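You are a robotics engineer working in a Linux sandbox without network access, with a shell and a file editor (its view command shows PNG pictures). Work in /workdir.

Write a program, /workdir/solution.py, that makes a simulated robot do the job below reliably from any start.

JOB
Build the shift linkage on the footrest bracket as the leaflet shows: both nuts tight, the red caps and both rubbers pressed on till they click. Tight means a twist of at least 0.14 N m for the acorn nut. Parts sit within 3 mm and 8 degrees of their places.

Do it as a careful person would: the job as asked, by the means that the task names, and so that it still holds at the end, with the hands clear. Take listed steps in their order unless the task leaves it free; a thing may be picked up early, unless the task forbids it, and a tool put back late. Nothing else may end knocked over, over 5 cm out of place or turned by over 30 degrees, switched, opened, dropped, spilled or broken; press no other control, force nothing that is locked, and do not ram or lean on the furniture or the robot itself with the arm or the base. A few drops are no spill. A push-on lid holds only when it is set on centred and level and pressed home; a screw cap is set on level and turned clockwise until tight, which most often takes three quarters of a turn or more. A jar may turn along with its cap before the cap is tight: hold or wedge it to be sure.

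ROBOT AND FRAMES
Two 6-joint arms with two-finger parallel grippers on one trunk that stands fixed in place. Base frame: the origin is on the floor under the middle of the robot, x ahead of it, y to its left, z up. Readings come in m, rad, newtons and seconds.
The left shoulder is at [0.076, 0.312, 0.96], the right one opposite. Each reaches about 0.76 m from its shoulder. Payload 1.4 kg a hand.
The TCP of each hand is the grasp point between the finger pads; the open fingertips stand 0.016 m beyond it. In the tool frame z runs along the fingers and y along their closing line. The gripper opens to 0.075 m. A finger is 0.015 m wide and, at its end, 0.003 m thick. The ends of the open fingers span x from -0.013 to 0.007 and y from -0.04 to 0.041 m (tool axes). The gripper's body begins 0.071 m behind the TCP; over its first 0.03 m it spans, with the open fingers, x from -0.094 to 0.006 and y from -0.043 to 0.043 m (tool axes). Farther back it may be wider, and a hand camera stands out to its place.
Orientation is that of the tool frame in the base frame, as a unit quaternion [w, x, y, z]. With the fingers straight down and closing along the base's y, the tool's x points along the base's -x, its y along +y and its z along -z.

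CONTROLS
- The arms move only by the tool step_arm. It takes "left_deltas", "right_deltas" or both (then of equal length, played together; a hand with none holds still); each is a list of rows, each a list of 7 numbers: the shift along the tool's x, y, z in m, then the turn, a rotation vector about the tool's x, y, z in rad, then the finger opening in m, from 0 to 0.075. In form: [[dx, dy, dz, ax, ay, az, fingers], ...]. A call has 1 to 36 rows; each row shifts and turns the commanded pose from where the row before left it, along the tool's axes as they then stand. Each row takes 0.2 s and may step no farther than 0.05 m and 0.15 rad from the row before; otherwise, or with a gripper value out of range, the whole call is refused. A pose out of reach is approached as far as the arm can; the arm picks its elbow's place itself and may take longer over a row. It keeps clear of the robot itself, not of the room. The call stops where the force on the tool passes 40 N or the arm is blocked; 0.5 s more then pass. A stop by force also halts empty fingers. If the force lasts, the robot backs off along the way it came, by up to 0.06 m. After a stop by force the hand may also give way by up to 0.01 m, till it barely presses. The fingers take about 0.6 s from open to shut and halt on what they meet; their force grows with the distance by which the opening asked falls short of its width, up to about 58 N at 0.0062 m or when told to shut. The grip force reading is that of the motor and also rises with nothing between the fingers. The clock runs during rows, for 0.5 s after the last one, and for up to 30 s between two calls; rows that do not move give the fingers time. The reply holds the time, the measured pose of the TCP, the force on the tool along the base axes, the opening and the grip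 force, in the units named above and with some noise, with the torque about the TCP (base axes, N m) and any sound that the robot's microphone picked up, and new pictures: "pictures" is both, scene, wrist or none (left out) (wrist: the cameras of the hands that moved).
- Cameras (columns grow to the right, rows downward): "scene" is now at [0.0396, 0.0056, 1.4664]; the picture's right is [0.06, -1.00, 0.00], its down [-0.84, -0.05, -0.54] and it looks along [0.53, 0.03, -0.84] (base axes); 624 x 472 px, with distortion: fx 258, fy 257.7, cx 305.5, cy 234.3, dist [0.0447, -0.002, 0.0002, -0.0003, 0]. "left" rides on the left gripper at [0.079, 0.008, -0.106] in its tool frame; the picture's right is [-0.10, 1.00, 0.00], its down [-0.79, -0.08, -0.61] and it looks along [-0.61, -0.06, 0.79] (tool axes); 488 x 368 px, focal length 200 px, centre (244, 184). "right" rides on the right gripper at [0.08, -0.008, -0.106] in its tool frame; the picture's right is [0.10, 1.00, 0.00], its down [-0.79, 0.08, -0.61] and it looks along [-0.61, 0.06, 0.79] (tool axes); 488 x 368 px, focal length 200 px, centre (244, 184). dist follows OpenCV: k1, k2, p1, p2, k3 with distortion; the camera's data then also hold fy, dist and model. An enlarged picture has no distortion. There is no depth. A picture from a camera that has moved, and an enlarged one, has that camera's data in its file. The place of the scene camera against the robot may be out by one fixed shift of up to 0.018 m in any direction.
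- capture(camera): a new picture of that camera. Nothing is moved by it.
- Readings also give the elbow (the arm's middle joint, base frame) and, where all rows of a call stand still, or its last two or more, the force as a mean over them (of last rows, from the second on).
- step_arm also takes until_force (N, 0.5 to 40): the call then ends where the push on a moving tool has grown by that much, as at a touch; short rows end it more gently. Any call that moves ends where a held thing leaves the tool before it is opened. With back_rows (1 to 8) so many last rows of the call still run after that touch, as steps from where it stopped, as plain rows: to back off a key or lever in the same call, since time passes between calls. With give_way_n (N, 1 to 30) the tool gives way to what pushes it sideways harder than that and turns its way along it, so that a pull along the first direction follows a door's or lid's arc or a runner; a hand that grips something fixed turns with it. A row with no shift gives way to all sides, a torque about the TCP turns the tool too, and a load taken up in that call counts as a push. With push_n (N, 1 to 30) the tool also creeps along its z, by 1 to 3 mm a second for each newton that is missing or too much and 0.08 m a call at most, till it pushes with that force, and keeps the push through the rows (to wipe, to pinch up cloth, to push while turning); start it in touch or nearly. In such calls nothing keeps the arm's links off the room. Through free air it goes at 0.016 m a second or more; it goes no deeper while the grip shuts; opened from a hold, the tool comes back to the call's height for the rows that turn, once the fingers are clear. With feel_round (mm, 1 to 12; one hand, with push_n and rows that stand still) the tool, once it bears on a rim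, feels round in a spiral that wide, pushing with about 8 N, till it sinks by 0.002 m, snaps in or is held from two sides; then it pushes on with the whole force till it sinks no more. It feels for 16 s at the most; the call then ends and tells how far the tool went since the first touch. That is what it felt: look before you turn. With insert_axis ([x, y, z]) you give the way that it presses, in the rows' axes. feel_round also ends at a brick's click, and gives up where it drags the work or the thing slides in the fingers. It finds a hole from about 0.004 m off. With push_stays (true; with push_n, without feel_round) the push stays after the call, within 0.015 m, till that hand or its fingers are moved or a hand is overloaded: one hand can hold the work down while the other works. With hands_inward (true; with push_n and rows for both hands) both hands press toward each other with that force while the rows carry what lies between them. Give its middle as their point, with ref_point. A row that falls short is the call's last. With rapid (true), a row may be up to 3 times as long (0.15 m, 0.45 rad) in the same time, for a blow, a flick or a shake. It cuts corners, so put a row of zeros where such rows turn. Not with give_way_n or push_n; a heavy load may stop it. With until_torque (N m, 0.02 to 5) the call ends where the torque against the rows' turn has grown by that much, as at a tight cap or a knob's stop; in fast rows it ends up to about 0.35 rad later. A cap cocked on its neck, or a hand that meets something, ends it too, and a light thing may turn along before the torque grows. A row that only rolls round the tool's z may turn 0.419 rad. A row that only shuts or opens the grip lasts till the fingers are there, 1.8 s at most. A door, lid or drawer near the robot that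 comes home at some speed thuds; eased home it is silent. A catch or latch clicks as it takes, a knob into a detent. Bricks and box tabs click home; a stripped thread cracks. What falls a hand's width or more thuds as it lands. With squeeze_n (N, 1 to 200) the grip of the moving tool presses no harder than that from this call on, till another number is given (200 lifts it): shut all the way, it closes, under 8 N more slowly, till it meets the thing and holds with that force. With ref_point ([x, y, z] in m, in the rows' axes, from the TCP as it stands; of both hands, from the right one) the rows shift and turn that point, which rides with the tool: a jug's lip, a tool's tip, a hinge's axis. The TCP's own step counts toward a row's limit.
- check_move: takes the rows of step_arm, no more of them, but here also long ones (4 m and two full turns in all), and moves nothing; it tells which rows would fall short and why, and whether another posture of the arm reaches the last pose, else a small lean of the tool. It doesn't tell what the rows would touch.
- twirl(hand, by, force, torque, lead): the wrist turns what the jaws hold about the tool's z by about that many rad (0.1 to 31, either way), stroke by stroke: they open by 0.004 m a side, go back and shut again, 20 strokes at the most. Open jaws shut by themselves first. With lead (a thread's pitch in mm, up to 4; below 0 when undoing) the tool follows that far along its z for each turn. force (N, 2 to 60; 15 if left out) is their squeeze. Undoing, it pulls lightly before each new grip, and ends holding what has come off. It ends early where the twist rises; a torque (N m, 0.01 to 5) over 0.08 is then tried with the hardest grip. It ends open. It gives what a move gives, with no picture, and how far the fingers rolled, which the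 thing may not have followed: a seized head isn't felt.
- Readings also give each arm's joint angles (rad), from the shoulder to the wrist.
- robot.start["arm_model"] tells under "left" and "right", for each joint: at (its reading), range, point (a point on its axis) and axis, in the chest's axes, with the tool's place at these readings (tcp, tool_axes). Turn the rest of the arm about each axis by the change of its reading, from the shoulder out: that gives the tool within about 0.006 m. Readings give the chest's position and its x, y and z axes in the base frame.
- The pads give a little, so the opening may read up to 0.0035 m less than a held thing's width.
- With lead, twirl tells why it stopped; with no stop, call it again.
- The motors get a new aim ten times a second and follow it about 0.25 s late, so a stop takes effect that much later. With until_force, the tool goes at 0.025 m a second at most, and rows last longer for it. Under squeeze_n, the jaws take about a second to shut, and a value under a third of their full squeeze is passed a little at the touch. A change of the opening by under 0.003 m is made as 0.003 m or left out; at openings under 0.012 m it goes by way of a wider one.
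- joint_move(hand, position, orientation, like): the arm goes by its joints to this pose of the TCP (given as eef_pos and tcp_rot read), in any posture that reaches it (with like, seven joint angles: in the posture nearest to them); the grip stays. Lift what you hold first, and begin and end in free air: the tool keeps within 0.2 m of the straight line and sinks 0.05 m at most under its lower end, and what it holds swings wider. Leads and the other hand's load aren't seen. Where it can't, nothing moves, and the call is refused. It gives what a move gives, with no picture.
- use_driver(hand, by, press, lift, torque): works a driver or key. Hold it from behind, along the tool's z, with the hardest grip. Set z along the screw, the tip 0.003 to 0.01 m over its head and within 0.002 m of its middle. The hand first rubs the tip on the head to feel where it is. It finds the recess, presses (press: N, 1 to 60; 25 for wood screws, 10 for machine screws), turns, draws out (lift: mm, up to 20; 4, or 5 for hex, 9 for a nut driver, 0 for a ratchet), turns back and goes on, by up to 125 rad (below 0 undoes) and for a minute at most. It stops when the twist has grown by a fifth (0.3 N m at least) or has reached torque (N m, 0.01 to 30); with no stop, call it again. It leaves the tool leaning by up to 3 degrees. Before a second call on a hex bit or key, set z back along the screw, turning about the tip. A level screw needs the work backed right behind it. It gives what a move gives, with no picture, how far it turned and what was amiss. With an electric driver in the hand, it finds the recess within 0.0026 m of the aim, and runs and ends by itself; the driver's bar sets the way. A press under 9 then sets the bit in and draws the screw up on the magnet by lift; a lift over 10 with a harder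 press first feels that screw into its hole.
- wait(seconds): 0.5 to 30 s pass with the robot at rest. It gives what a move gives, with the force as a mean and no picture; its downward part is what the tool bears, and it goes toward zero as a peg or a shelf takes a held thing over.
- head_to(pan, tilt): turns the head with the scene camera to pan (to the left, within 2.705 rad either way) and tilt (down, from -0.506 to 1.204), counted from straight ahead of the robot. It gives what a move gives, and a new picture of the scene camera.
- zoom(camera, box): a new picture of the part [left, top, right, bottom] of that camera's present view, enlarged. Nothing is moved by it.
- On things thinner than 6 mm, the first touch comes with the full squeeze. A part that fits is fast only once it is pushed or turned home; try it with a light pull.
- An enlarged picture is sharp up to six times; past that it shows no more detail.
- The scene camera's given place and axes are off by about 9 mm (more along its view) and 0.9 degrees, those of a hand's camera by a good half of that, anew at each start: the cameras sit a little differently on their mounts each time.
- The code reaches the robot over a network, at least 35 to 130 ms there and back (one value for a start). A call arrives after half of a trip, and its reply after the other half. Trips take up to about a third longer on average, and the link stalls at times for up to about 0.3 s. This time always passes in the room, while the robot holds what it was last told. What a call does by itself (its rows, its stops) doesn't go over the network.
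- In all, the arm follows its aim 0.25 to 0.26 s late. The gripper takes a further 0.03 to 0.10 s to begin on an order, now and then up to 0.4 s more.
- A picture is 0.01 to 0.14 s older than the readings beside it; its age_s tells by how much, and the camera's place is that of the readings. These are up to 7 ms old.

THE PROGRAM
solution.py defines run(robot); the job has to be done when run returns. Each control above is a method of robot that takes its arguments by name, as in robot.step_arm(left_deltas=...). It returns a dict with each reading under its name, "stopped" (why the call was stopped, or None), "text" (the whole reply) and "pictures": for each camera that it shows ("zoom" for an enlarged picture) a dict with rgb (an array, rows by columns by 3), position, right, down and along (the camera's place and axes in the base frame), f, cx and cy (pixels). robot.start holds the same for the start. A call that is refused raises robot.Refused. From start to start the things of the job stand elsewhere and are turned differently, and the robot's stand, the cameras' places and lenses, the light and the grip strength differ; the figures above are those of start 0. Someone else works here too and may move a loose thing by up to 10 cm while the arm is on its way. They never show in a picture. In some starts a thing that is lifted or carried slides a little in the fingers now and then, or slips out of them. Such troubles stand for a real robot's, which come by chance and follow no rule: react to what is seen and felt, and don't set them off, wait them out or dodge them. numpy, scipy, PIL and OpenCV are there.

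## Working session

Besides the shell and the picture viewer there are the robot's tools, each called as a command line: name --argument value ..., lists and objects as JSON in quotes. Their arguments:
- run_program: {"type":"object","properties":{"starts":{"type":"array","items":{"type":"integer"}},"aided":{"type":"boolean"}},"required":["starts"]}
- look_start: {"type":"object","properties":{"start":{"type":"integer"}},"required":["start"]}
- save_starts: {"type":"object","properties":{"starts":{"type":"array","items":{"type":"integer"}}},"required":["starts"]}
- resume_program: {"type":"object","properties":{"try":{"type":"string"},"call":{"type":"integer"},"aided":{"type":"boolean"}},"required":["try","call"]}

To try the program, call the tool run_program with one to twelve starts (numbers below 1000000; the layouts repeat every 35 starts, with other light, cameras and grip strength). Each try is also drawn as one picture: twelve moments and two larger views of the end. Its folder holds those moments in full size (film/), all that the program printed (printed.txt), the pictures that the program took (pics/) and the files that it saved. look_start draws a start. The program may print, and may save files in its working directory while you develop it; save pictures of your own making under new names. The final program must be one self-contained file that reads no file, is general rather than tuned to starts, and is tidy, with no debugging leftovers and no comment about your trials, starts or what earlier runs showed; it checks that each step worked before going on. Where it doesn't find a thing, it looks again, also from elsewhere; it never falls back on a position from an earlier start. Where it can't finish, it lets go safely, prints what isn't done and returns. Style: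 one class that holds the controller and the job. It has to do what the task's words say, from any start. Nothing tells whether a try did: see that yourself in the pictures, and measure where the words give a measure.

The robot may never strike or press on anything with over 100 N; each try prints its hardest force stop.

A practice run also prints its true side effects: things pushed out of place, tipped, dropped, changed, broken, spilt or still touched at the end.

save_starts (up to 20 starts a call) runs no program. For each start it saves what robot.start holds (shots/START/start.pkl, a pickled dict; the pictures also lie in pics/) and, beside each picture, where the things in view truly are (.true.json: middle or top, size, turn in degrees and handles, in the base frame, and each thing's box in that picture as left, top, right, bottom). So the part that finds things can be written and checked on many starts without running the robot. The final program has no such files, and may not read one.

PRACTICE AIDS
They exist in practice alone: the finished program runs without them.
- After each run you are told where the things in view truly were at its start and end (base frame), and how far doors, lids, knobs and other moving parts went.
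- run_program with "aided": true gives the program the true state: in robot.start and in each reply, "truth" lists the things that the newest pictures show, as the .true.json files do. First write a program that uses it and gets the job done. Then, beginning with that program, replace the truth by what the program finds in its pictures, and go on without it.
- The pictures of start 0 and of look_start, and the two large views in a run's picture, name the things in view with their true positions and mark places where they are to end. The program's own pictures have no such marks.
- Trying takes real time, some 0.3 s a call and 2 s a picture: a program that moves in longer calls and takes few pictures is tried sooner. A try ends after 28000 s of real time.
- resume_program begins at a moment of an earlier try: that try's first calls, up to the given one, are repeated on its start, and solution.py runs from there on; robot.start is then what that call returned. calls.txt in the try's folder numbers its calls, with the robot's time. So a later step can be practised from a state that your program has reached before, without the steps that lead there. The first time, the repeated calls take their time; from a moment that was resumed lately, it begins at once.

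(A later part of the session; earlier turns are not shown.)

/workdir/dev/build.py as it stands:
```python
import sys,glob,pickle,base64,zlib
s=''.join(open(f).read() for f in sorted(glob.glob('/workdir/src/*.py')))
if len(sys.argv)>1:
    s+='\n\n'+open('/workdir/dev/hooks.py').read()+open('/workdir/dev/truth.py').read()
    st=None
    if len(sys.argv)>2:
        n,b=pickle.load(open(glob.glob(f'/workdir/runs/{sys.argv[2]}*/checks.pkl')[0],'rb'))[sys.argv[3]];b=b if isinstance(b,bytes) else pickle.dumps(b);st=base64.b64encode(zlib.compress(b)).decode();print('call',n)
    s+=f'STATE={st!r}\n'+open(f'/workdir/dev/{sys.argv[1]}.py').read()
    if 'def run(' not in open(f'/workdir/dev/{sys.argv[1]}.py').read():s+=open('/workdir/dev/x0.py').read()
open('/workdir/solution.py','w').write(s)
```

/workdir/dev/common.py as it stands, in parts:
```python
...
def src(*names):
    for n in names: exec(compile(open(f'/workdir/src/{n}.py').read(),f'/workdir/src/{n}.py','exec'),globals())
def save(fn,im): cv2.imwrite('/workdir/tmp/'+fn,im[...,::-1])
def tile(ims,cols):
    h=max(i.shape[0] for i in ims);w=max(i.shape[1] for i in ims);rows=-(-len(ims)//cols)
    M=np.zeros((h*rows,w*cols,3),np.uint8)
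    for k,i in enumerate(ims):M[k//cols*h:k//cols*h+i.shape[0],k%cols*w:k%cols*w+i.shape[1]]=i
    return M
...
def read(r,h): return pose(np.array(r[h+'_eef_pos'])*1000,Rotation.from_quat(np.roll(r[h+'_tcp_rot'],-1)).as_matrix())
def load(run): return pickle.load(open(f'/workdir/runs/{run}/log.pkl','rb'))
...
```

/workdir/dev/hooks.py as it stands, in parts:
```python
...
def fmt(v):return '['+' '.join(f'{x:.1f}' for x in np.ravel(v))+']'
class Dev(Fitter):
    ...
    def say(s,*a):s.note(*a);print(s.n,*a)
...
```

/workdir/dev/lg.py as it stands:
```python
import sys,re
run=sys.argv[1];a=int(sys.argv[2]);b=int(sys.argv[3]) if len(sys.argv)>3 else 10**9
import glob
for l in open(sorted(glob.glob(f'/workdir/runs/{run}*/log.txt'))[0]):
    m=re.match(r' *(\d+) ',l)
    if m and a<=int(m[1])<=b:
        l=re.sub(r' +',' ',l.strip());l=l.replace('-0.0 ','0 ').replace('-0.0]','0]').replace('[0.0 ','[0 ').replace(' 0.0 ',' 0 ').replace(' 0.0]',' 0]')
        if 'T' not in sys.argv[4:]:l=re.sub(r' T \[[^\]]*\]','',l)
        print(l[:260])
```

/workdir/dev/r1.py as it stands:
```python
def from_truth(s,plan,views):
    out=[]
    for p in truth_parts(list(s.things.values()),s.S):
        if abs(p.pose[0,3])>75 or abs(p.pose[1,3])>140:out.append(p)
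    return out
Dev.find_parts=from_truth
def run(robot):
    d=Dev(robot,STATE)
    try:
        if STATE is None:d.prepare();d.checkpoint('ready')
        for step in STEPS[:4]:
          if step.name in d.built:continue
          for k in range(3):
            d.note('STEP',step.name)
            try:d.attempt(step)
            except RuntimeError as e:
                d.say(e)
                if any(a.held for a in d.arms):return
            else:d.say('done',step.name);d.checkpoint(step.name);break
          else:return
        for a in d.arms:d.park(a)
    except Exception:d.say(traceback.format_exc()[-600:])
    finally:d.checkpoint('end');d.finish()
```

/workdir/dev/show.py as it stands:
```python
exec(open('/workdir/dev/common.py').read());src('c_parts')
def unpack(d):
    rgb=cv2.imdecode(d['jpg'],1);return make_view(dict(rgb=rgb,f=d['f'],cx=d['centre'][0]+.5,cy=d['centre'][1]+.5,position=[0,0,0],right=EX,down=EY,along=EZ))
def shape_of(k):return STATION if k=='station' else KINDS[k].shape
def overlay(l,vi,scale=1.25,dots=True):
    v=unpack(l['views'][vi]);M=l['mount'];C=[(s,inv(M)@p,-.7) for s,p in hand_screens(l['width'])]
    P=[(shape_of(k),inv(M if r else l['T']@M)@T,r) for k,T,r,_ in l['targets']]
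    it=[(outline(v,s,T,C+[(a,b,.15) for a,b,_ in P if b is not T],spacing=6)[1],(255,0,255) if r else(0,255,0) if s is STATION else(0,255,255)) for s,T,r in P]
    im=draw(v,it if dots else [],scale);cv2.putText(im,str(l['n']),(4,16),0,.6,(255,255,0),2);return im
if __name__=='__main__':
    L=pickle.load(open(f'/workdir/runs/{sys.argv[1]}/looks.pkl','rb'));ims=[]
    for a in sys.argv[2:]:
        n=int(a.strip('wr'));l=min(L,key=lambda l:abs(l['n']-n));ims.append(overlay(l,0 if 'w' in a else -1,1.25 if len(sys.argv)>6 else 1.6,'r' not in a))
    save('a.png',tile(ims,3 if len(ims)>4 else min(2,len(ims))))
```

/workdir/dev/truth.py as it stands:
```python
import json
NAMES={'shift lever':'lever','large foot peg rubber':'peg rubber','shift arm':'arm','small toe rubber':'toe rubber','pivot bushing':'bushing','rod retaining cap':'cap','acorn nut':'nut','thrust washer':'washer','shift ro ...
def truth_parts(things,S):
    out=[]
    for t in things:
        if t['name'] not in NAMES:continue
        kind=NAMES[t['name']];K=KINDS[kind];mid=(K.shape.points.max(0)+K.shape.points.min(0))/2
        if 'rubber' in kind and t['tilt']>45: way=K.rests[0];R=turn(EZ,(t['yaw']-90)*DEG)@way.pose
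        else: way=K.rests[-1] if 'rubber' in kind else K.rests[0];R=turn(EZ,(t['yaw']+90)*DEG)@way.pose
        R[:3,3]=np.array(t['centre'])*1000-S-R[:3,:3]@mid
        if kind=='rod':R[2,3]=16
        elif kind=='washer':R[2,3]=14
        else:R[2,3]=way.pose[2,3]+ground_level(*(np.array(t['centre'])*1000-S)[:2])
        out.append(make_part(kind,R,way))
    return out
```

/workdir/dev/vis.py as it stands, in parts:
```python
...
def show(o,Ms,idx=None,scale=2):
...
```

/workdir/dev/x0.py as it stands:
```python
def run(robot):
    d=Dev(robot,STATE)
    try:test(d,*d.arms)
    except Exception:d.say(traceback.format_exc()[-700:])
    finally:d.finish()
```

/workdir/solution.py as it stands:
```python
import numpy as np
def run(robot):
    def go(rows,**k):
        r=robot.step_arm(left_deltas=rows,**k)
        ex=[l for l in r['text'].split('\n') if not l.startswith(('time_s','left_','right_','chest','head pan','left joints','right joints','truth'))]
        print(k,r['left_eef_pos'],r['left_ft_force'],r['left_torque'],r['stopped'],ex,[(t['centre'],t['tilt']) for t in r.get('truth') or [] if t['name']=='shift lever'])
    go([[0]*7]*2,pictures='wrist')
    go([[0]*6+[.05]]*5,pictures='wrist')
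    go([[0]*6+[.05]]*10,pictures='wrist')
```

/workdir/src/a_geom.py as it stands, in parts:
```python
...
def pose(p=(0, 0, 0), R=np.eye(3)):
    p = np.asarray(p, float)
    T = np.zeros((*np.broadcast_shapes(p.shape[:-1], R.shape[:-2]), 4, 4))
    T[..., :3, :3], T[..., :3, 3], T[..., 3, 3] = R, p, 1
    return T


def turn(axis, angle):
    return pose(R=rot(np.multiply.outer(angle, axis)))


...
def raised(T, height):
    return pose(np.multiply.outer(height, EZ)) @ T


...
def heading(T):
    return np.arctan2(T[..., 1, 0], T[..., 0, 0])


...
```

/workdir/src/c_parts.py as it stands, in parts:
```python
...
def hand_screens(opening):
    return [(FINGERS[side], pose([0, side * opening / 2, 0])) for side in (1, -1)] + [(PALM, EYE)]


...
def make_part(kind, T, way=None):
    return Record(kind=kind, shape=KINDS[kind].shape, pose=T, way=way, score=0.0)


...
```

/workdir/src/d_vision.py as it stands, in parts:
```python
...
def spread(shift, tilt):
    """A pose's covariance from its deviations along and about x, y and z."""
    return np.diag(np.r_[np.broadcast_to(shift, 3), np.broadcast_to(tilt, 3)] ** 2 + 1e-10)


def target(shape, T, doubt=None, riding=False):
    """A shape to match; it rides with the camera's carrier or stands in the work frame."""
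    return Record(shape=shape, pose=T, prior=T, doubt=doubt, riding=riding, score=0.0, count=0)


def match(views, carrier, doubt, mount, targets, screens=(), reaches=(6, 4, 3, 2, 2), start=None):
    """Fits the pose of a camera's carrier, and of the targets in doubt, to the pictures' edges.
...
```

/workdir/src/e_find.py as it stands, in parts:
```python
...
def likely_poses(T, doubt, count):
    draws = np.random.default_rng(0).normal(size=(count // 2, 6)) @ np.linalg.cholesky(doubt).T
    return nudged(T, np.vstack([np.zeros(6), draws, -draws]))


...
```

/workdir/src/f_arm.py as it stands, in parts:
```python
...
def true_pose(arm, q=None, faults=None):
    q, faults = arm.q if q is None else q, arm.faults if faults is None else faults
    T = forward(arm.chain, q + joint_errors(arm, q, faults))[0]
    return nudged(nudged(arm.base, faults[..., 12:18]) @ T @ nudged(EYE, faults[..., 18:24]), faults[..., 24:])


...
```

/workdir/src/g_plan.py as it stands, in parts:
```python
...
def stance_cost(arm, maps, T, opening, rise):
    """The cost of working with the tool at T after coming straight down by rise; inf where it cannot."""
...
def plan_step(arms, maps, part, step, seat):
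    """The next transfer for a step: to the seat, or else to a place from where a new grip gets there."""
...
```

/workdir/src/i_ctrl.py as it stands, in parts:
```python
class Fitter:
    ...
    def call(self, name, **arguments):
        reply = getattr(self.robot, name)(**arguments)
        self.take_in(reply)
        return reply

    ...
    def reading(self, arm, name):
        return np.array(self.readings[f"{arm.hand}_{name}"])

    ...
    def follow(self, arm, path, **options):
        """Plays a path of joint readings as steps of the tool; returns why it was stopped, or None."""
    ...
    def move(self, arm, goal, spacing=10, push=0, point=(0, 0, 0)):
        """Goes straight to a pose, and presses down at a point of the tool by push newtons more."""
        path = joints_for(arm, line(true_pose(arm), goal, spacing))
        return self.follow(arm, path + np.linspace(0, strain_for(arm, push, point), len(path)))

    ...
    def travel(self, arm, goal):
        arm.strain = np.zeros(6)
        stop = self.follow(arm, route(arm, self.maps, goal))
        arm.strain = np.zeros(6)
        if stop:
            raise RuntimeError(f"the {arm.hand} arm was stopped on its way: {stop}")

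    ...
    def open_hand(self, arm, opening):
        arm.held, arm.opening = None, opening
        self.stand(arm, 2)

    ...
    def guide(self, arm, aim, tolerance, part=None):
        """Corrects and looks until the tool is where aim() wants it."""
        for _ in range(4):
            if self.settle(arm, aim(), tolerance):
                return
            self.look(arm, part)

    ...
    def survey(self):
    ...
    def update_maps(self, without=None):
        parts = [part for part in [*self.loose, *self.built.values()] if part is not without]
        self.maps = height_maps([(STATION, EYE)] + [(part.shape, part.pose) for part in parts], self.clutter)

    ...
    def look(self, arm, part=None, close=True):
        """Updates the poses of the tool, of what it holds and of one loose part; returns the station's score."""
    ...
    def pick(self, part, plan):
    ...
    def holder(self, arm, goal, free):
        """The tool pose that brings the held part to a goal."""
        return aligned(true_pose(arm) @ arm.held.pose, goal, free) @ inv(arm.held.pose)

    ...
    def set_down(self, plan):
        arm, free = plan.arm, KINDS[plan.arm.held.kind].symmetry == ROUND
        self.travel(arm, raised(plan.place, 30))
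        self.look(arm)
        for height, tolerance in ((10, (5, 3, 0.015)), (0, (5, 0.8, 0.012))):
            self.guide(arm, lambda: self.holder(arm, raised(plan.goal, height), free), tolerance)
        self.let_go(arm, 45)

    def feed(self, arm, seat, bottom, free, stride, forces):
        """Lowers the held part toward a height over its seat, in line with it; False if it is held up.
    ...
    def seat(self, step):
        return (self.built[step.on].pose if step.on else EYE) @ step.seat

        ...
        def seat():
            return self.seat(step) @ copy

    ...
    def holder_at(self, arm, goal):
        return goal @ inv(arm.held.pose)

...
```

```bash
cd /workdir; python3 dev/lg.py 025 222 400 | grep -v "^[0-9]* step" | cut -c1-210; python3 dev/show.py 025_start1 235 312 395 395w
```

```text
224 look sc 0.77/1084 d [-0.2 0 0.7 0.1 0.1 0] built 0.00 held 0.67 slid [1.1 0 0.6 0 0.8 -0.4] at [-4.0 39.9 35.9] tilt [-0.3 0.2] yaw 0.1 TRUE [11.0 30.0 60.0] t1 y0.0
227 look sc 0.76/1095 d [0.2 0.4 0.5 0.1 0 0.1] built 0.00 held 0.68 slid [1.1 0 0.6 0 0.8 -0.4] at [-4.0 39.9 36.0] tilt [-0.2 0.1] yaw 0.1 TRUE [11.0 30.0 60.0] t1 y0.0
230 look sc 0.77/1027 d [0 0 -0.6 0 -0.1 0.1] built 0.63 held 0.21 slid [1.1 0 0.6 0 0.8 -0.4] at [-4.2 39.9 28.2] tilt [-0.1 0] yaw -0.1 TRUE [12.0 30.0 54.0] t1 y3.0
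235 look sc 0.67/1202 d [0.6 -0.8 -1.1 0 0 0] built 0.00 0.25 lv -0.0
235 done lever
235 CHECKPOINT lever
235 STEP washer
244 PICK washer left cost 0 direct from [-75.0 255.0 14.0] z [0 0 -10.0] x [-10.0 0 0] place z [0 0 -10.0] x [5.0 8.7 0] open 42.6
247 look sc 0.65/1055 d [-1.3 0.7 -0.8 -0.3 0.1 0] built 0.20 0.28 lv 0 washer 0.82 at [-74.4 254.6 13.9] -0.0
250 look sc 0.65/995 d [0 0.1 0.1 -0.1 0 0] built 0.17 0.34 lv -1.6 washer 0.77 at [-74.5 254.5 13.9] -0.0
253 look sc 0.68/819 d [-0.1 -0.4 -0.1 -0.1 0.1 0] built 0.08 0.31 lv -2.1 washer 0.86 at [-74.4 254.8 13.8] -0.0
256 look sc 0.69/721 d [0.5 -0.5 -0.5 0.1 -0.1 -0.1] built 0.08 0.34 lv -2.1 washer 0.75 at [-74.4 254.8 13.7] -0.0
261 look sc 0.69/726 d [-0.9 0.3 0.1 -0.1 0 0.1] built 0.31 0.33 lv -2.2 washer 0.74 at [-74.4 254.7 13.7] -0.0
265 look sc 0.65/798 d [0.8 -0.8 -0.1 0 -0.1 -0.3] built 0.18 0.33 lv -4.2 held 0.74 slid [-0.3 -0.2 0.2 -0.1 0.7 0.1] at [-76.2 253.7 37.4] tilt [1.2 -0.1] yaw 0 TRUE [-77.0 254.0 39.0] t0 y0.0
268 look sc 0.75/1241 d [-0.5 0.1 0.3 0 -0.3 0.2] built 0.00 0.18 lv -4.2 held 0.70 slid [-0.2 0 0 0 0.8 0.1] at [-3.3 40.8 81.8] tilt [-0.9 -0.4] yaw -119.6 TRUE [-3.0 42.0 83.0] t1 y240.0
272 look sc 0.75/1167 d [0.4 0 0 0 -0.1 0.1] built 0.00 0.18 lv -4.2 held 0.58 slid [-0.4 -0.1 -0.1 0 -0.2 0] at [-4.5 40.0 58.2] tilt [0.1 0.7] yaw -119.5 TRUE [-4.0 41.0 60.0] t1 y240.0
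278 look sc 0.76/1199 d [-0.4 -0.4 -0.2 0 0.1 -0.1] built 0.00 0.17 lv -4.2 held 0.65 slid [-0.3 0 0.1 -0.1 0.6 0] at [-6.2 39.4 59.0] tilt [-0.2 -0.6] yaw -119.8 TRUE [-6.0 40.0 61.0] t0 y240.0
283 look sc 0.75/1183 d [-0.7 -1.0 -0.1 0 -0.1 -0.2] built 0.00 0.20 lv -4.2 held 0.65 slid [-0.3 0 0 -0.1 0.6 0] at [-6.0 39.5 59.0] tilt [0 -0.3] yaw -119.8 TRUE [-5.0 40.0 60.0] t1 y240.0
286 look sc 0.75/1185 d [0 -0.2 0.1 0 0 0] built 0.00 0.19 lv -4.2 held 0.66 slid [-0.2 0.1 0 -0.2 0.7 0.1] at [-5.8 39.5 59.0] tilt [-0.1 -0.3] yaw -119.9 TRUE [-5.0 40.0 60.0] t1 y240.0
289 look sc 0.75/1163 d [-0.3 -0.2 0.1 0 0.0 0] built 0.00 0.20 lv -4.2 held 0.64 slid [-0.2 0.1 0 -0.2 0.7 0.1] at [-5.0 39.1 59.0] tilt [-0.3 -0.2] yaw -119.9 TRUE [-4.0 40.0 60.0] t1 y240.0
292 look sc 0.76/1174 d [0.3 0.2 0.2 -0.1 -0.2 0.1] built 0.00 0.19 lv -4.2 held 0.61 slid [-0.2 0.1 0 -0.2 0.7 0.1] at [-3.1 39.5 57.9] tilt [-0.3 0.4] yaw -119.8 TRUE [-2.0 40.0 59.0] t1 y240.0
295 look sc 0.74/1170 d [-0.4 -0.7 -0.5 0 0.2 0] built 0.00 0.20 lv -4.2 held 0.64 slid [-0.2 0.1 0 -0.2 0.7 0.1] at [-4.4 40.3 54.5] tilt [0.1 0.1] yaw -119.8 TRUE [-4.0 41.0 56.0] t1 y240.0
298 look sc 0.74/1160 d [0.5 1.2 0.2 0 -0.1 0.1] built 0.00 0.18 lv -4.2 held 0.59 slid [-0.2 0.1 0 -0.2 0.7 0.1] at [-4.4 40.2 54.4] tilt [0.1 0.1] yaw -119.9 TRUE [-4.0 41.0 56.0] t1 y240.0
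301 look sc 0.66/1175 d [-0.1 -0.8 0.3 0 0.1 -0.1] built 0.00 0.17 lv -4.2 held 0.56 slid [-0.2 0.1 0 -0.2 0.7 0.1] at [-5.3 39.7 52.1] tilt [0.4 0.3] yaw -120.0 TRUE [-5.0 40.0 53.0] t6 y240.0
304 look sc 0.72/1175 d [0.1 0.4 0.2 0 -0.1 0] built 0.00 0.23 lv -4.2 held 0.50 slid [-0.2 0.1 0 -0.2 0.7 0.1] at [-5.5 39.7 49.3] tilt [0.2 0.2] yaw -120.0 TRUE [-5.0 40.0 51.0] t6 y240.0
307 look sc 0.73/1135 d [0 -0.2 -0.2 0 0 0] built 0.00 0.29 lv -4.2 held 0.47 slid [-0.2 0.1 0 -0.2 0.7 0.1] at [-5.5 39.7 46.9] tilt [0.2 0.2] yaw -120.1 TRUE [-5.0 40.0 48.0] t6 y240.0
312 look sc 0.77/1255 d [-0.3 -0.5 0 -0.1 -0.2 0] built 0.00 0.19 0.37 lv -4.2
312 done washer
312 CHECKPOINT washer
312 STEP shift arm
321 PICK arm right cost 0.47 direct from [4.9 -183.9 0] z [-1.7 0.3 -9.8] x [-9.7 1.9 1.7] place z [1.6 -0.6 -9.8] x [9.3 -3.4 1.7] open 46.7
324 look sc 0.84/866 d [1.1 0.6 0.3 0.2 -0.3 0.1] built 0.00 0.58 0.00 lv -2.6 arm 0.77 at [4.8 -184.5 0.2] -170.6
327 look sc 0.86/813 d [0.4 -0.1 0.2 0.1 0.1 0] built 0.00 0.74 0.00 lv -1.2 arm 0.75 at [4.7 -184.5 0.2] -170.4
331 look sc 0.86/666 d [0 0.9 -0.2 0.3 0 -0.1] built 0.00 0.00 0.00 lv -1.2 arm 0.76 at [4.9 -184.5 0.4] -170.4
336 look sc 0.83/639 d [-0.3 1.0 -0.5 -0.1 0 0.1] built 0.00 0.00 0.00 lv -1.2 arm 0.68 at [4.7 -184.5 0.6] -170.2
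342 look sc 0.82/658 d [0.2 0.1 -0.2 0.2 0 0] built 0.00 0.00 0.00 lv -1.2 arm 0.66 at [4.7 -184.5 0.7] -169.9
346 look sc 0.87/784 d [0.3 -0.4 0 0.0 -0.1 0.1] built 0.00 0.77 0.00 lv -1.7 held 0.75 slid [0.1 0 1.0 -0.3 -1.0 1.1] at [4.7 -184.5 21.4] tilt [-1.0 0.2] yaw -171.1 TRUE [23.0 -181.0 37.0] t0 y189.0
349 look sc 0.77/1178 d [-2.1 2.0 0.2 0.3 -0.4 -0.1] built 0.00 0.55 0.71 lv 0.2 held 0.64 slid [0.1 0 1.2 -0.1 -0.7 1.3] at [-7.5 -100.5 84.0] tilt [-0.8 -0.6] yaw -0.6 TRUE [-26.0 -100.0 99.0] t1 y0.0
354 look sc 0.84/978 d [-1.1 1.5 -0.3 -0.1 -0.1 0.2] built 0.00 0.58 0.55 lv 0 held 0.55 slid [0 0 1.4 -0.2 -0.9 1.3] at [-5.8 -99.2 58.7] tilt [0.1 0.2] yaw 0.2 TRUE [-24.0 -98.0 74.0] t1 y0.0
358 look sc 0.82/860 d [-0.4 0.4 -0.1 -0.1 0 0.1] built 1.00 0.56 0.50 lv -0.3 held 0.54 slid [0 0 1.4 -0.2 -0.9 1.3] at [-5.2 -100.1 44.6] tilt [0.1 0.3] yaw 0.2 TRUE [-23.0 -100.0 60.0] t1 y0.0
364 look sc 0.80/855 d [0 0 -0.4 0 -0.1 0] built 0.60 0.56 0.55 lv -0.4 held 0.53 slid [0 0 1.4 -0.2 -0.9 1.3] at [-5.1 -100.2 44.5] tilt [0 0] yaw -0.2 TRUE [-23.0 -100.0 60.0] t1 y0.0
369 look sc 0.82/888 d [-0.6 0.7 0 0 -0.1 0] built 0.67 0.61 0.54 lv -0.5 held 0.59 slid [0 0 1.4 -0.2 -0.9 1.3] at [-5.5 -100.2 46.5] tilt [0 -0.1] yaw -0.1 TRUE [-23.0 -100.0 62.0] t1 y0.0
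372 look sc 0.83/883 d [0.1 0 0.4 0.1 0 0] built 0.53 0.64 0.48 lv -0.5 held 0.53 slid [0 0 1.4 -0.2 -0.9 1.3] at [-5.2 -99.9 46.5] tilt [-0.1 -0.1] yaw -0.1 TRUE [-23.0 -99.0 62.0] t1 y0.0
375 look sc 0.81/881 d [-0.1 0.1 0 0 0.1 0.1] built 1.00 0.66 0.44 lv -0.5 held 0.47 slid [0 0 1.4 -0.2 -0.9 1.3] at [-4.4 -99.1 46.3] tilt [-0.2 -0.3] yaw -0.1 TRUE [-22.0 -99.0 61.0] t1 y0.0
378 look sc 0.83/858 d [0.7 0.3 -0.3 -0.1 0 -0.1] built 0.83 0.60 0.53 lv -0.1 held 0.60 slid [0 0 1.4 -0.2 -0.9 1.3] at [-6.3 -99.9 43.6] tilt [0.4 -0.1] yaw 0.2 TRUE [-24.0 -100.0 59.0] t0 y0.0
381 look sc 0.78/854 d [0.1 -0.3 0 -0.1 0 0.1] built 0.80 0.62 0.58 lv -0.5 held 0.57 slid [0 0 1.4 -0.2 -0.9 1.3] at [-5.7 -99.7 41.6] tilt [0.2 -0.3] yaw 0.2 TRUE [-24.0 -100.0 56.0] t1 y0.0
384 look sc 0.83/819 d [0.6 0.3 0.2 0 -0.1 -0.2] built 0.83 0.55 0.49 lv -0.4 held 0.58 slid [0 0 1.4 -0.2 -0.9 1.3] at [-5.8 -100.0 39.4] tilt [0.4 0.1] yaw 0.2 TRUE [-24.0 -100.0 55.0] t0 y0.0
387 look sc 0.75/801 d [0.4 -0.4 -0.1 0 0.5 0.3] built 0.56 0.61 0.57 lv -1.4 held 0.59 slid [0 0 1.4 -0.2 -0.9 1.3] at [-4.6 -100.9 32.3] tilt [1.1 0.1] yaw 0.4 TRUE [-24.0 -100.0 48.0] t1 y0.0
390 look sc 0.71/812 d [0.2 0 0 0 -0.2 -0.2] built 0.75 0.62 0.48 lv -1.2 held 0.58 slid [0 0 1.4 -0.2 -0.9 1.3] at [-5.2 -100.1 26.7] tilt [0.5 0] yaw -0.3 TRUE [-24.0 -100.0 42.0] t1 y0.0
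395 look sc 0.83/1007 d [-0.9 0 0.1 0.1 -0.2 -0.1] built 0.78 0.66 0.54 0.52 lv -0.7
395 done shift arm
395 CHECKPOINT shift arm
396 CHECKPOINT end
```

View /workdir/tmp/a.png

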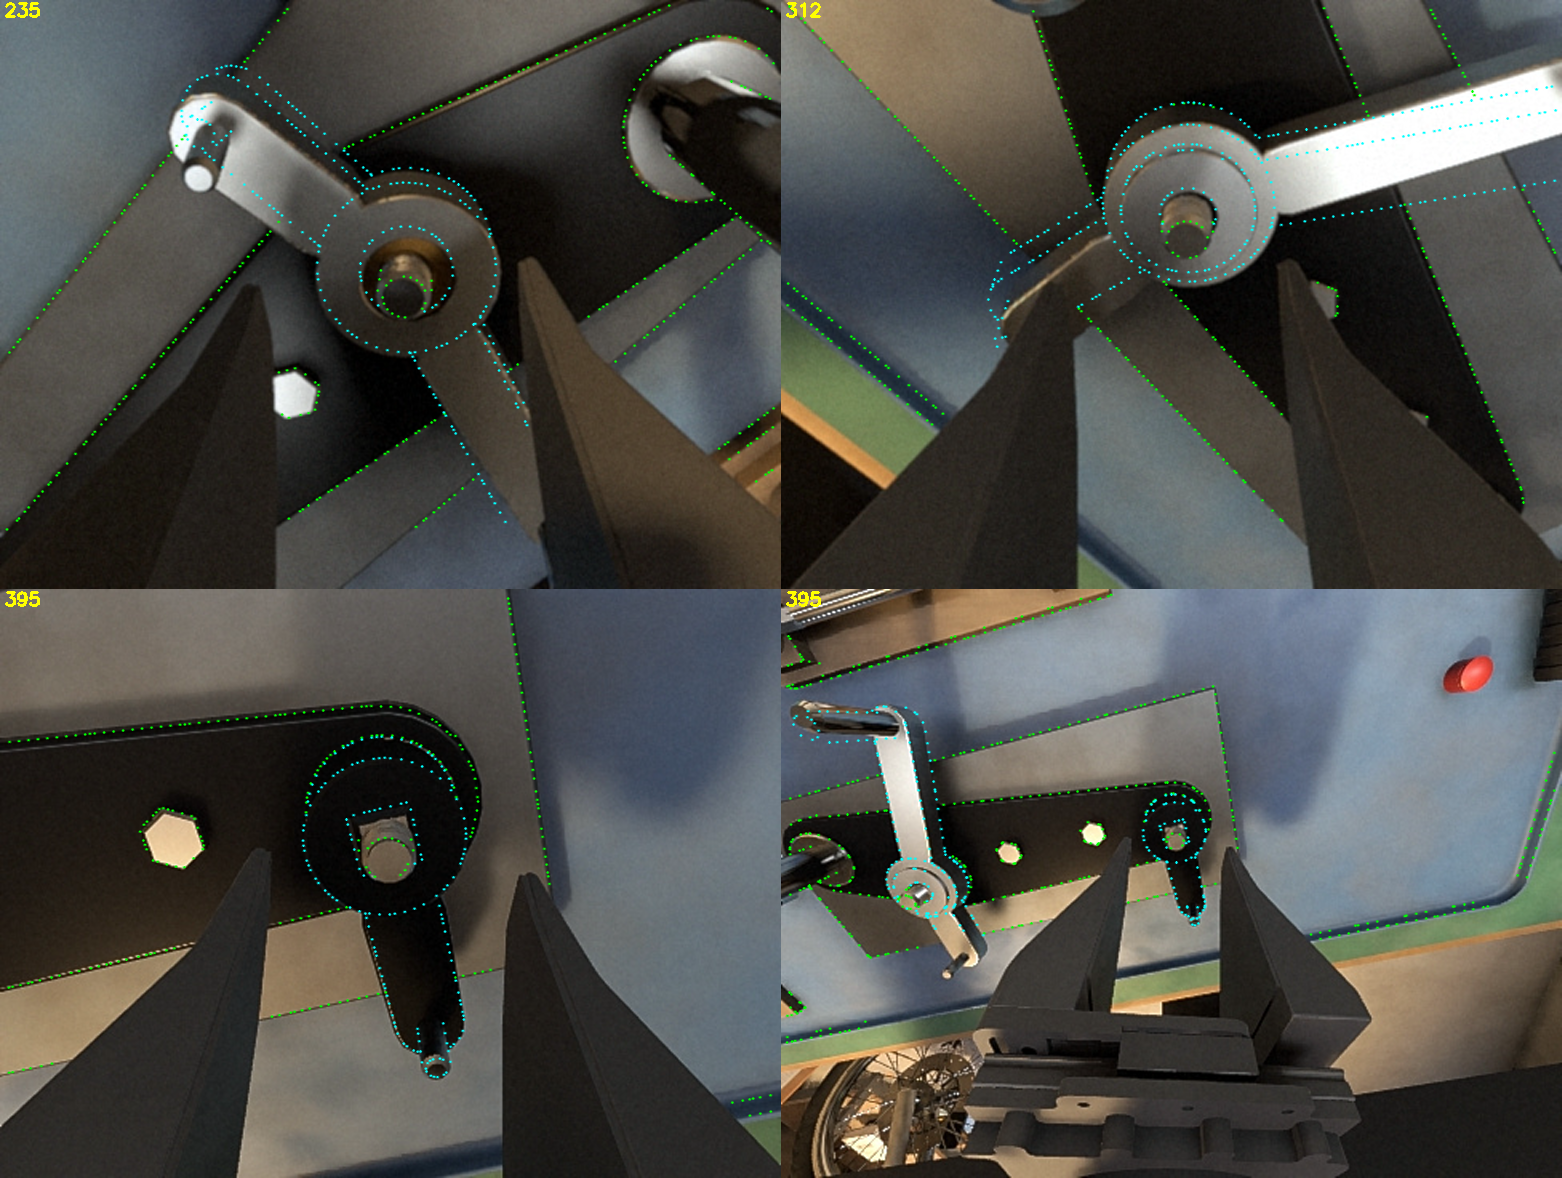

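```bash
cd /workdir; cat > dev/refit.py <<'E'
exec(open('/workdir/dev/show.py').read().split("if __name__")[0]);src('e_find')
L=pickle.load(open(glob.glob(f'/workdir/runs/{sys.argv[1]}*/looks.pkl')[0],'rb'));kind=sys.argv[2];ims=[]
for a in sys.argv[3:]:
    l=min(L,key=lambda l:abs(l['n']-int(a)));V=[unpack(v) for v in l['views']];scr=hand_screens(l['width'])
    i=max(k for k,t in enumerate(l['targets']) if t[0]==kind);k,P,r,_=l['targets'][i];best=None
    D=spread(1.5,.05)
    for G in likely_poses(P,D,40):
        t=target(KINDS[kind].shape,G,spread(3,.1),r)
        match(V,l['T'],spread(0,0),l['mount'],[t],scr,(7,5,3,2))
        if best is None or t.score>best.score:best=t
    W=l['T']@best.pose if r else best.pose
    print(l['n'],round(best.score,2),W[:3,3],'tilt',W[:2,2]/DEG,'yaw',heading(W)/DEG)
    l['targets'][i]=(k,best.pose,r,0);ims.append(overlay(l,-1,1.1))
save('a.png',tile(ims,3))
E
python3 dev/refit.py 025 lever 227 230 235 312 349 395
```

```text
227 0.71 [-3.83 39.93 36.13] tilt [-0.99  0.38] yaw 0.6528174647589974
230 0.71 [-4.27 39.96 30.63] tilt [ 0.3  -0.32] yaw 3.536366135667828
235 0.69 [-5.78 40.57 34.21] tilt [ 8.58 -1.92] yaw 3.7132202665736678
312 0.63 [-4.57 40.12 32.37] tilt [ 4.97 -0.26] yaw 2.151277031327045
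349 0.74 [-5.05 40.17 31.71] tilt [ 3.76 -2.79] yaw 2.38776780602223
395 0.79 [-4.92 39.83 31.85] tilt [ 3.9  -1.04] yaw 2.486512896447914
```

View /workdir/tmp/a.png

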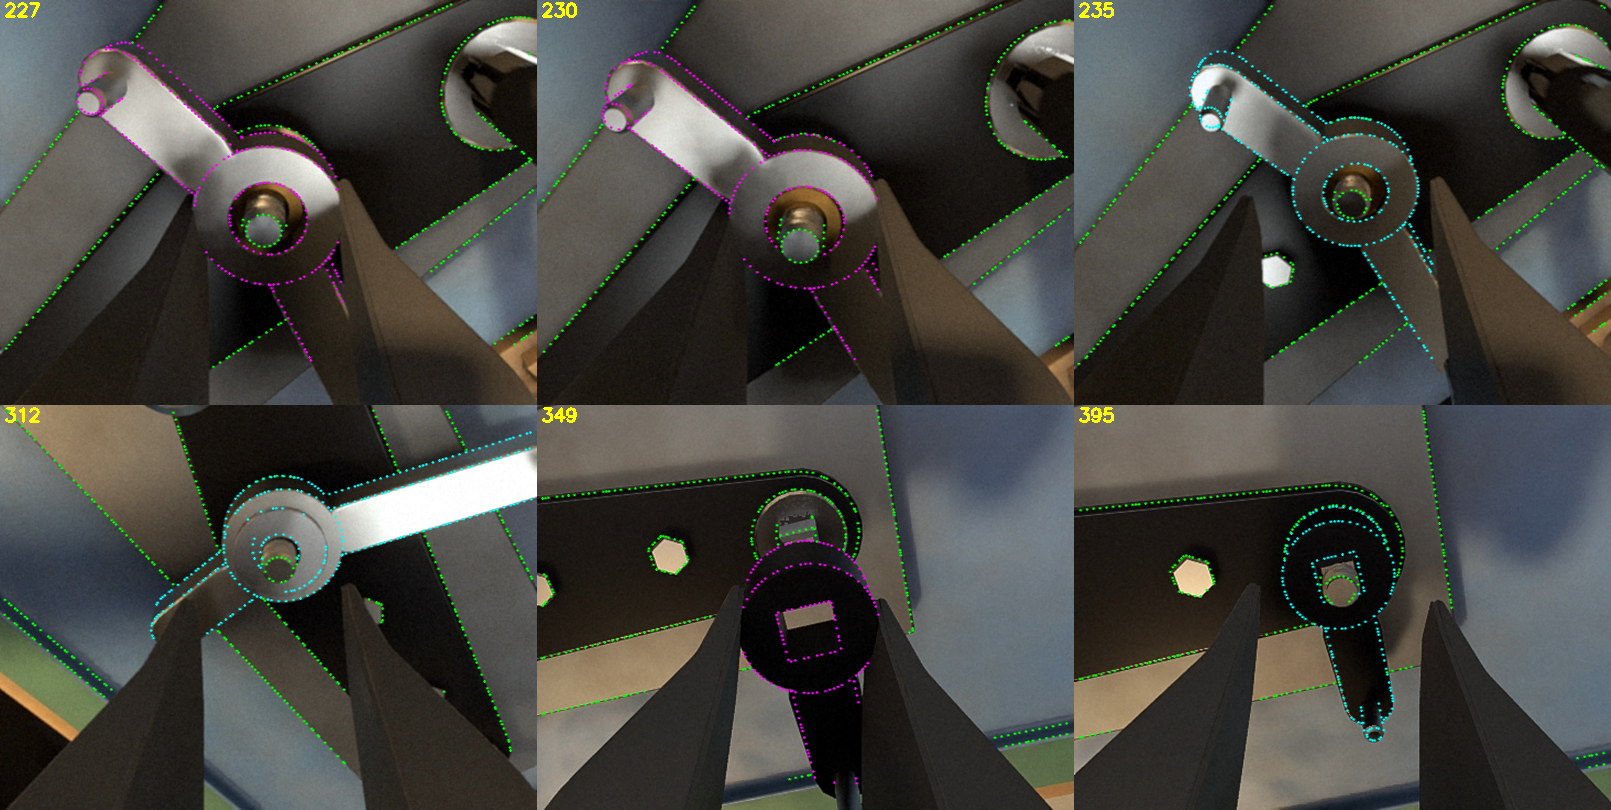

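```bash
cd /workdir; python3 dev/lg.py 025 228 235 T; cat > dev/x2.py <<'E'
def test(d,a,R):
    def h(tag):
        d.look(a)
        d.say(tag,fmt(true_pose(a)[:3,3]),fmt(d.reading(a,'ft_force')),[(t['centre'],t['tilt'],t['yaw']) for t in d.truth if 'bush' in t['name'] or 'lever' in t['name']])
    for k in range(3):
        d.follow(a,np.linspace(a.q,a.q-a.strain/(3-k),3));h('relax')
    d.built['lever']=make_part('lever',d.seat(STEPS[1]))
    d.open_hand(a,50);h('open')
    d.call('wait',seconds=5);h('wait')
    d.move(a,raised(true_pose(a),30));h('up')
    d.call('wait',seconds=20);h('wait')
E
python3 dev/build.py x2 025 230
```

```text
228 step l 1 cmd [-0.2 -0.6 -8.3] at [-1.8 37.7 47.9] F [0.9 0.6 17.4] T [-0.05 -0.06 -0.01] w 34.2/38
230 look sc 0.77/1027 d [0 0 -0.6 0 -0.1 0.1] built 0.63 held 0.21 slid [1.1 0 0.6 0 0.8 -0.4] at [-4.2 39.9 28.2] tilt [-0.1 0] yaw -0.1 TRUE [12.0 30.0 54.0] t1 y3.0
231 step l 3 cmd [-4.5 2.0 44.7] at [-3.8 38.8 49.6] F [3.4 -2.0 1.5] T [0.02 0.04 0.02] w 34.2/38
232 step l 2 cmd [0 0 0] at [-6.2 39.7 47.0] F [0.2 0.7 -0.2] T [-0.01 0. 0.01] w 44.4/0
233 step l 5 cmd [-0.4 -0.9 40.3] at [-6.6 39.6 81.6] F [-0.9 0 -0.5] T [ 0.01 -0.01 -0.01] w 44.4/0
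235 look sc 0.67/1202 d [0.6 -0.8 -1.1 0 0 0] built 0.00 0.25 lv -0.0
235 done lever
235 CHECKPOINT lever
235 STEP washer
call 230
```

resume_program --try "025_start1" --call 230 --aided true

```text
start 1: the program ran to its end; ended at 234 s after 21 calls; force stops 0; side effects: none; picture: runs/026_start1/film.png
truly, at the start (base frame, m): pivot bushing middle [0.385, 0.429, 0.748], turned 31.0 degrees; shift lever middle [0.462, 0.321, 0.768], turned -105.0 degrees; thrust washer middle [0.34, 0.335, 0.759], turned -90.0 degrees; shift arm middle [0.438, -0.101, 0.76], turned 99.0 degrees; shift rod middle [0.535, 0.07, 0.764], turned -90.0 degrees; acorn nut middle [0.421, 0.25, 0.753], turned 61.0 degrees; acorn nut middle [0.354, -0.307, 0.749], turned 111.0 degrees; rod retaining cap middle [0.54, 0.25, 0.751], turned -90.0 degrees; rod retaining cap middle [0.446, -0.184, 0.751], turned 149.0 degrees; small toe rubber middle [0.61, -0.109, 0.75], turned -8.0 degrees; large foot peg rubber middle [0.48, -0.228, 0.76], turned 95.0 degrees; footrest bracket middle [0.415, 0.08, 0.797], turned -90.0 degrees; blue job tray middle [0.44, 0.08, 0.746], turned -90.0 degrees; washer rest middle [0.34, 0.335, 0.751], turned -90.0 degrees; adjuster nut middle [0.386, -0.38, 0.752], turned -90.0 degrees; rod rest middle [0.535, 0.07, 0.752], turned -90.0 degrees
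truly, at the end (base frame, m): pivot bushing middle [0.41, 0.12, 0.779], turned -179.0 degrees; shift lever middle [0.429, 0.11, 0.797], turned -87.0 degrees; shift arm middle [0.438, -0.101, 0.76], turned 99.0 degrees; shift rod middle [0.535, 0.07, 0.764], turned -90.0 degrees; acorn nut middle [0.421, 0.25, 0.753], turned 61.0 degrees; acorn nut middle [0.354, -0.307, 0.749], turned 111.0 degrees; rod retaining cap middle [0.54, 0.25, 0.751], turned -90.0 degrees; rod retaining cap middle [0.446, -0.184, 0.751], turned 149.0 degrees; small toe rubber middle [0.61, -0.109, 0.75], turned -8.0 degrees; large foot peg rubber middle [0.48, -0.228, 0.76], turned 95.0 degrees; footrest bracket middle [0.415, 0.08, 0.797], turned -90.0 degrees; blue job tray middle [0.44, 0.08, 0.746], turned -90.0 degrees; rod rest middle [0.535, 0.07, 0.752], turned -90.0 degrees; washer rest middle [0.34, 0.335, 0.751], turned -90.0 degrees; lock spring middle [0.387, -0.46, 0.756], turned -90.0 degrees; adjuster nut middle [0.386, -0.38, 0.752], turned -90.0 degrees
233 relax [-1.9 37.7 47.4] [2.4 -0.4 12.3] [([0.41, 0.12, 0.778], 1, -179.0), ([0.427, 0.11, 0.798], 1, -87.0)]
236 relax [-1.9 37.7 47.4] [2.7 -1.4 6.4] [([0.41, 0.12, 0.778], 1, -179.0), ([0.426, 0.11, 0.798], 1, -87.0)]
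239 relax [-2.5 37.9 47.8] [-0.5 -0.3 1.8] [([0.41, 0.12, 0.778], 0, -179.0), ([0.426, 0.111, 0.798], 0, -87.0)]
242 open [-2.6 38.0 47.4] [0.9 -0.5 0.8] [([0.41, 0.12, 0.779], 3, -179.0), ([0.429, 0.11, 0.797], 10, -87.0)]
245 wait [-2.9 38.0 47.2] [0.5 -1.1 -0.3] [([0.41, 0.12, 0.779], 3, -179.0), ([0.429, 0.11, 0.797], 10, -87.0)]
248 up [-5.3 38.7 71.0] [0.2 1.0 -0.7] [([0.41, 0.12, 0.779], 3, -179.0), ([0.429, 0.11, 0.797], 10, -87.0)]
251 wait [-5.0 38.0 71.7] [0.1 -1.3 0.0] [([0.41, 0.12, 0.779], 3, -179.0), ([0.429, 0.11, 0.797], 10, -87.0)]
```

```bash
cd /workdir; python3 - <<'E'
p='/workdir/dev/r1.py';s=open(p).read()
a=s.index('def from_truth');b=s.index('def run(')
open('/workdir/dev/truth.py','a').write(s[a:b]);open(p,'w').write(s[b:])
E
cat > dev/x2.py <<'E'
def test(d,L,R):
    step=STEPS[4];d.survey();seat=d.seat(step)
    d.built['lever'].pose=pose([-5,40,31.8])@turn(EY,4*DEG)@turn(EZ,2.4*DEG)
    part=min([p for p in d.loose if p.kind=='nut'],key=lambda p:np.linalg.norm(p.pose[:2,3]-seat[:2,3]))
    d.update_maps(without=part);plan=plan_step(d.arms,d.maps,part,step,seat);d.pick(part,plan);a=plan.arm
    d.travel(a,d.holder_at(a,raised(plan.goal,step.rise)));d.look(a)
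    d.guide(a,lambda:d.holder(a,raised(seat,step.entry+3.5),True),(1,1.5,.01));a.held.doubt=None
    d.feed(a,lambda:seat,0,True,2.5,(1,6))
    T=true_pose(a);c=seat[:3,3]
    d.say(stance_cost(a,d.maps,pose(c)@turn(EZ,np.arange(-12,12)*15*DEG)@pose(-c)@raised(T,-8),27,0).round(1))
E
python3 dev/build.py x2 025 end
```

```text
call 396
```

resume_program --try "025_start1" --call 396 --aided true

```text
start 1: the program ran to its end; ended at 344 s after 15 calls; force stops 0; side effects: none; picture: runs/027_start1/film.png
truly, at the start (base frame, m): pivot bushing middle [0.385, 0.429, 0.748], turned 31.0 degrees; shift lever middle [0.462, 0.321, 0.768], turned -105.0 degrees; thrust washer middle [0.34, 0.335, 0.759], turned -90.0 degrees; shift arm middle [0.438, -0.101, 0.76], turned 99.0 degrees; shift rod middle [0.535, 0.07, 0.764], turned -90.0 degrees; acorn nut middle [0.421, 0.25, 0.753], turned 61.0 degrees; acorn nut middle [0.354, -0.307, 0.749], turned 111.0 degrees; rod retaining cap middle [0.54, 0.25, 0.751], turned -90.0 degrees; rod retaining cap middle [0.446, -0.184, 0.751], turned 149.0 degrees; small toe rubber middle [0.61, -0.109, 0.75], turned -8.0 degrees; large foot peg rubber middle [0.48, -0.228, 0.76], turned 95.0 degrees; footrest bracket middle [0.415, 0.08, 0.797], turned -90.0 degrees; blue job tray middle [0.44, 0.08, 0.746], turned -90.0 degrees; washer rest middle [0.34, 0.335, 0.751], turned -90.0 degrees; adjuster nut middle [0.386, -0.38, 0.752], turned -90.0 degrees; rod rest middle [0.535, 0.07, 0.752], turned -90.0 degrees
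truly, at the end (base frame, m): shift lever middle [0.428, 0.11, 0.798], turned -88.0 degrees; thrust washer middle [0.41, 0.12, 0.789], turned 150.0 degrees; shift arm middle [0.392, -0.02, 0.786], turned -90.0 degrees; shift rod middle [0.535, 0.07, 0.764], turned -90.0 degrees; acorn nut middle [0.509, 0.282, 0.753], turned 60.0 degrees; acorn nut middle [0.354, -0.307, 0.749], turned 111.0 degrees; rod retaining cap middle [0.54, 0.25, 0.751], turned -90.0 degrees; rod retaining cap middle [0.446, -0.184, 0.751], turned 149.0 degrees; small toe rubber middle [0.61, -0.109, 0.75], turned -8.0 degrees; large foot peg rubber middle [0.48, -0.228, 0.76], turned 95.0 degrees; washer rest middle [0.34, 0.335, 0.751], turned -90.0 degrees; footrest bracket middle [0.415, 0.08, 0.797], turned -90.0 degrees; blue job tray middle [0.44, 0.08, 0.746], turned -90.0 degrees; rod rest middle [0.535, 0.07, 0.752], turned -90.0 degrees; yellow cloth middle [0.666, 0.392, 0.763], its own corners [[0.632, 0.489, 0.741], [0.717, 0.391, 0.741], [0.637, 0.279, 0.741], [0.663, 0.313, 0.759]], 18% lying open; lock spring middle [0.387, -0.46, 0.756], turned -90.0 degrees
411 Traceback (most recent call last):
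  File "solution.py", line 1419, in run
    try:test(d,*d.arms)
        ~~~~^^^^^^^^^^^
  File "solution.py", line 1411, in test
    d.update_maps(without=part);plan=plan_step(d.arms,d.maps,part,step,seat);d.pick(part,plan);a=plan.arm
                                                                             ~~~~~~^^^^^^^^^^^
  File "solution.py", line 1378, in pick
    return Fitter.pick(s,part,plan)
           ~~~~~~~~~~~^^^^^^^^^^^^^
  File "solution.py", line 1220, in pick
    raise RuntimeError(f"the {part.kind} is not where it was seen")
RuntimeError: the nut is not where it was seen
```

```bash
cd /workdir; python3 dev/lg.py 027 400 520 | cut -c1-220 | tail -42
```

```text
404 PICK nut left cost 0.03 direct from [6.0 170.0 0] z [-1.5 -0.9 -9.8] x [-8.4 -5.1 1.7] place z [0.9 1.5 -9.8] x [4.9 8.5 1.7] open 34
405 step l 19 cmd [182.7 -242.6 -214.9] at [5.0 171.9 68.1] F [-2.0 1.0 -0.2] w 33.9/0
407 look sc 0.72/1112 d [-0.1 0.6 -0.5 0.1 -0.2 0.2] built 0.78 0.53 0.41 0.00 lv 2.8 nut 0.00 at [6.0 170.0 0] 151.0
408 step l 2 cmd [1.8 -0.5 -18.4] at [7.9 171.3 48.9] F [0.4 -0.7 -0.3] w 33.9/0
410 look sc 0.70/1055 d [0 0.6 -0.5 0.1 -0.1 -0.1] built 0.70 0.52 0.55 0.00 lv 3.5 nut 0.05 at [6.0 170.0 0] 151.0
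411 step l 2 cmd [0.2 -0.3 14.9] at [7.4 172.3 55.9] F [0.1 0 -0.6] w 33.9/0
411 Traceback (most recent call last):
```

```bash
cd /workdir; cat >> dev/truth.py <<'E'
def grab(d,step):
    for k in range(3):
        d.survey();seat=d.seat(step)
        part=min([p for p in d.loose if p.kind==step.kind],key=lambda p:np.linalg.norm(p.pose[:2,3]-seat[:2,3]))
        d.update_maps(without=part);plan=plan_step(d.arms,d.maps,part,step,seat)
        try:d.pick(part,plan)
        except RuntimeError as e:d.say(e);continue
        if plan.way is None:return plan,plan.arm,seat
        d.set_down(plan)
def tr(d,*names):return [(t['name'][-6:],fmt(np.array(t['centre'])*1000-d.S),t['tilt'],t['yaw']+90) for t in d.truth if any(n in t['name'] for n in names) and abs(t['centre'][0]*1000-d.S[0])<85 and abs(t['centre'][1]*1000-d.S[1])<130]
E
cat > dev/x2.py <<'E'
def test(d,L,R):
    step=STEPS[4]
    d.built['lever'].pose=pose([-5,40,31.8])@turn(EY,4*DEG)@turn(EZ,2.4*DEG)
    plan,a,seat=grab(d,step)
    d.travel(a,d.holder_at(a,raised(plan.goal,step.rise)));d.look(a)
    d.guide(a,lambda:d.holder(a,raised(seat,step.entry+3.5),True),(1,1.5,.01));a.held.doubt=None
    d.feed(a,lambda:seat,0,True,2.5,(1,6))
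    T=true_pose(a);c=seat[:3,3]
    d.say(stance_cost(a,d.maps,pose(c)@turn(EZ,np.arange(-12,12)*15*DEG)@pose(-c)@raised(T,-8),27,0).round(1))
E
python3 dev/build.py x2 025 end
```

```text
call 396
```

resume_program --try "025_start1" --call 396 --aided true

```text
start 1: the program ran to its end; ended at 406 s after 96 calls; force stops 0; side effects: sl nut1 is still touched; picture: runs/028_start1/film.png
truly, at the start (base frame, m): pivot bushing middle [0.385, 0.429, 0.748], turned 31.0 degrees; shift lever middle [0.462, 0.321, 0.768], turned -105.0 degrees; thrust washer middle [0.34, 0.335, 0.759], turned -90.0 degrees; shift arm middle [0.438, -0.101, 0.76], turned 99.0 degrees; shift rod middle [0.535, 0.07, 0.764], turned -90.0 degrees; acorn nut middle [0.421, 0.25, 0.753], turned 61.0 degrees; acorn nut middle [0.354, -0.307, 0.749], turned 111.0 degrees; rod retaining cap middle [0.54, 0.25, 0.751], turned -90.0 degrees; rod retaining cap middle [0.446, -0.184, 0.751], turned 149.0 degrees; small toe rubber middle [0.61, -0.109, 0.75], turned -8.0 degrees; large foot peg rubber middle [0.48, -0.228, 0.76], turned 95.0 degrees; footrest bracket middle [0.415, 0.08, 0.797], turned -90.0 degrees; blue job tray middle [0.44, 0.08, 0.746], turned -90.0 degrees; washer rest middle [0.34, 0.335, 0.751], turned -90.0 degrees; adjuster nut middle [0.386, -0.38, 0.752], turned -90.0 degrees; rod rest middle [0.535, 0.07, 0.752], turned -90.0 degrees
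truly, at the end (base frame, m): shift lever middle [0.428, 0.11, 0.798], turned -87.0 degrees; thrust washer middle [0.41, 0.12, 0.789], turned 150.0 degrees; shift arm middle [0.392, -0.02, 0.786], turned -90.0 degrees; shift rod middle [0.535, 0.07, 0.764], turned -90.0 degrees; acorn nut middle [0.41, 0.12, 0.807], turned 151.0 degrees; acorn nut middle [0.354, -0.307, 0.749], turned 111.0 degrees; rod retaining cap middle [0.446, -0.184, 0.751], turned 149.0 degrees; small toe rubber middle [0.61, -0.109, 0.75], turned -8.0 degrees; large foot peg rubber middle [0.48, -0.228, 0.76], turned 95.0 degrees; footrest bracket middle [0.415, 0.08, 0.797], turned -90.0 degrees; blue job tray middle [0.44, 0.08, 0.746], turned -90.0 degrees; rod rest middle [0.535, 0.07, 0.752], turned -90.0 degrees; washer rest middle [0.34, 0.335, 0.751], turned -90.0 degrees; lock spring middle [0.387, -0.46, 0.756], turned -90.0 degrees; adjuster nut middle [0.386, -0.38, 0.752], turned -90.0 degrees; release parts board middle [0.423, -0.45, 0.75], turned -90.0 degrees
411 the nut is not where it was seen
492 [0.1 0.  0.  0.  0.  0.2 0.2 0.3 0.3 0.6 inf inf inf inf inf inf inf inf inf inf inf inf inf 0.1]
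```

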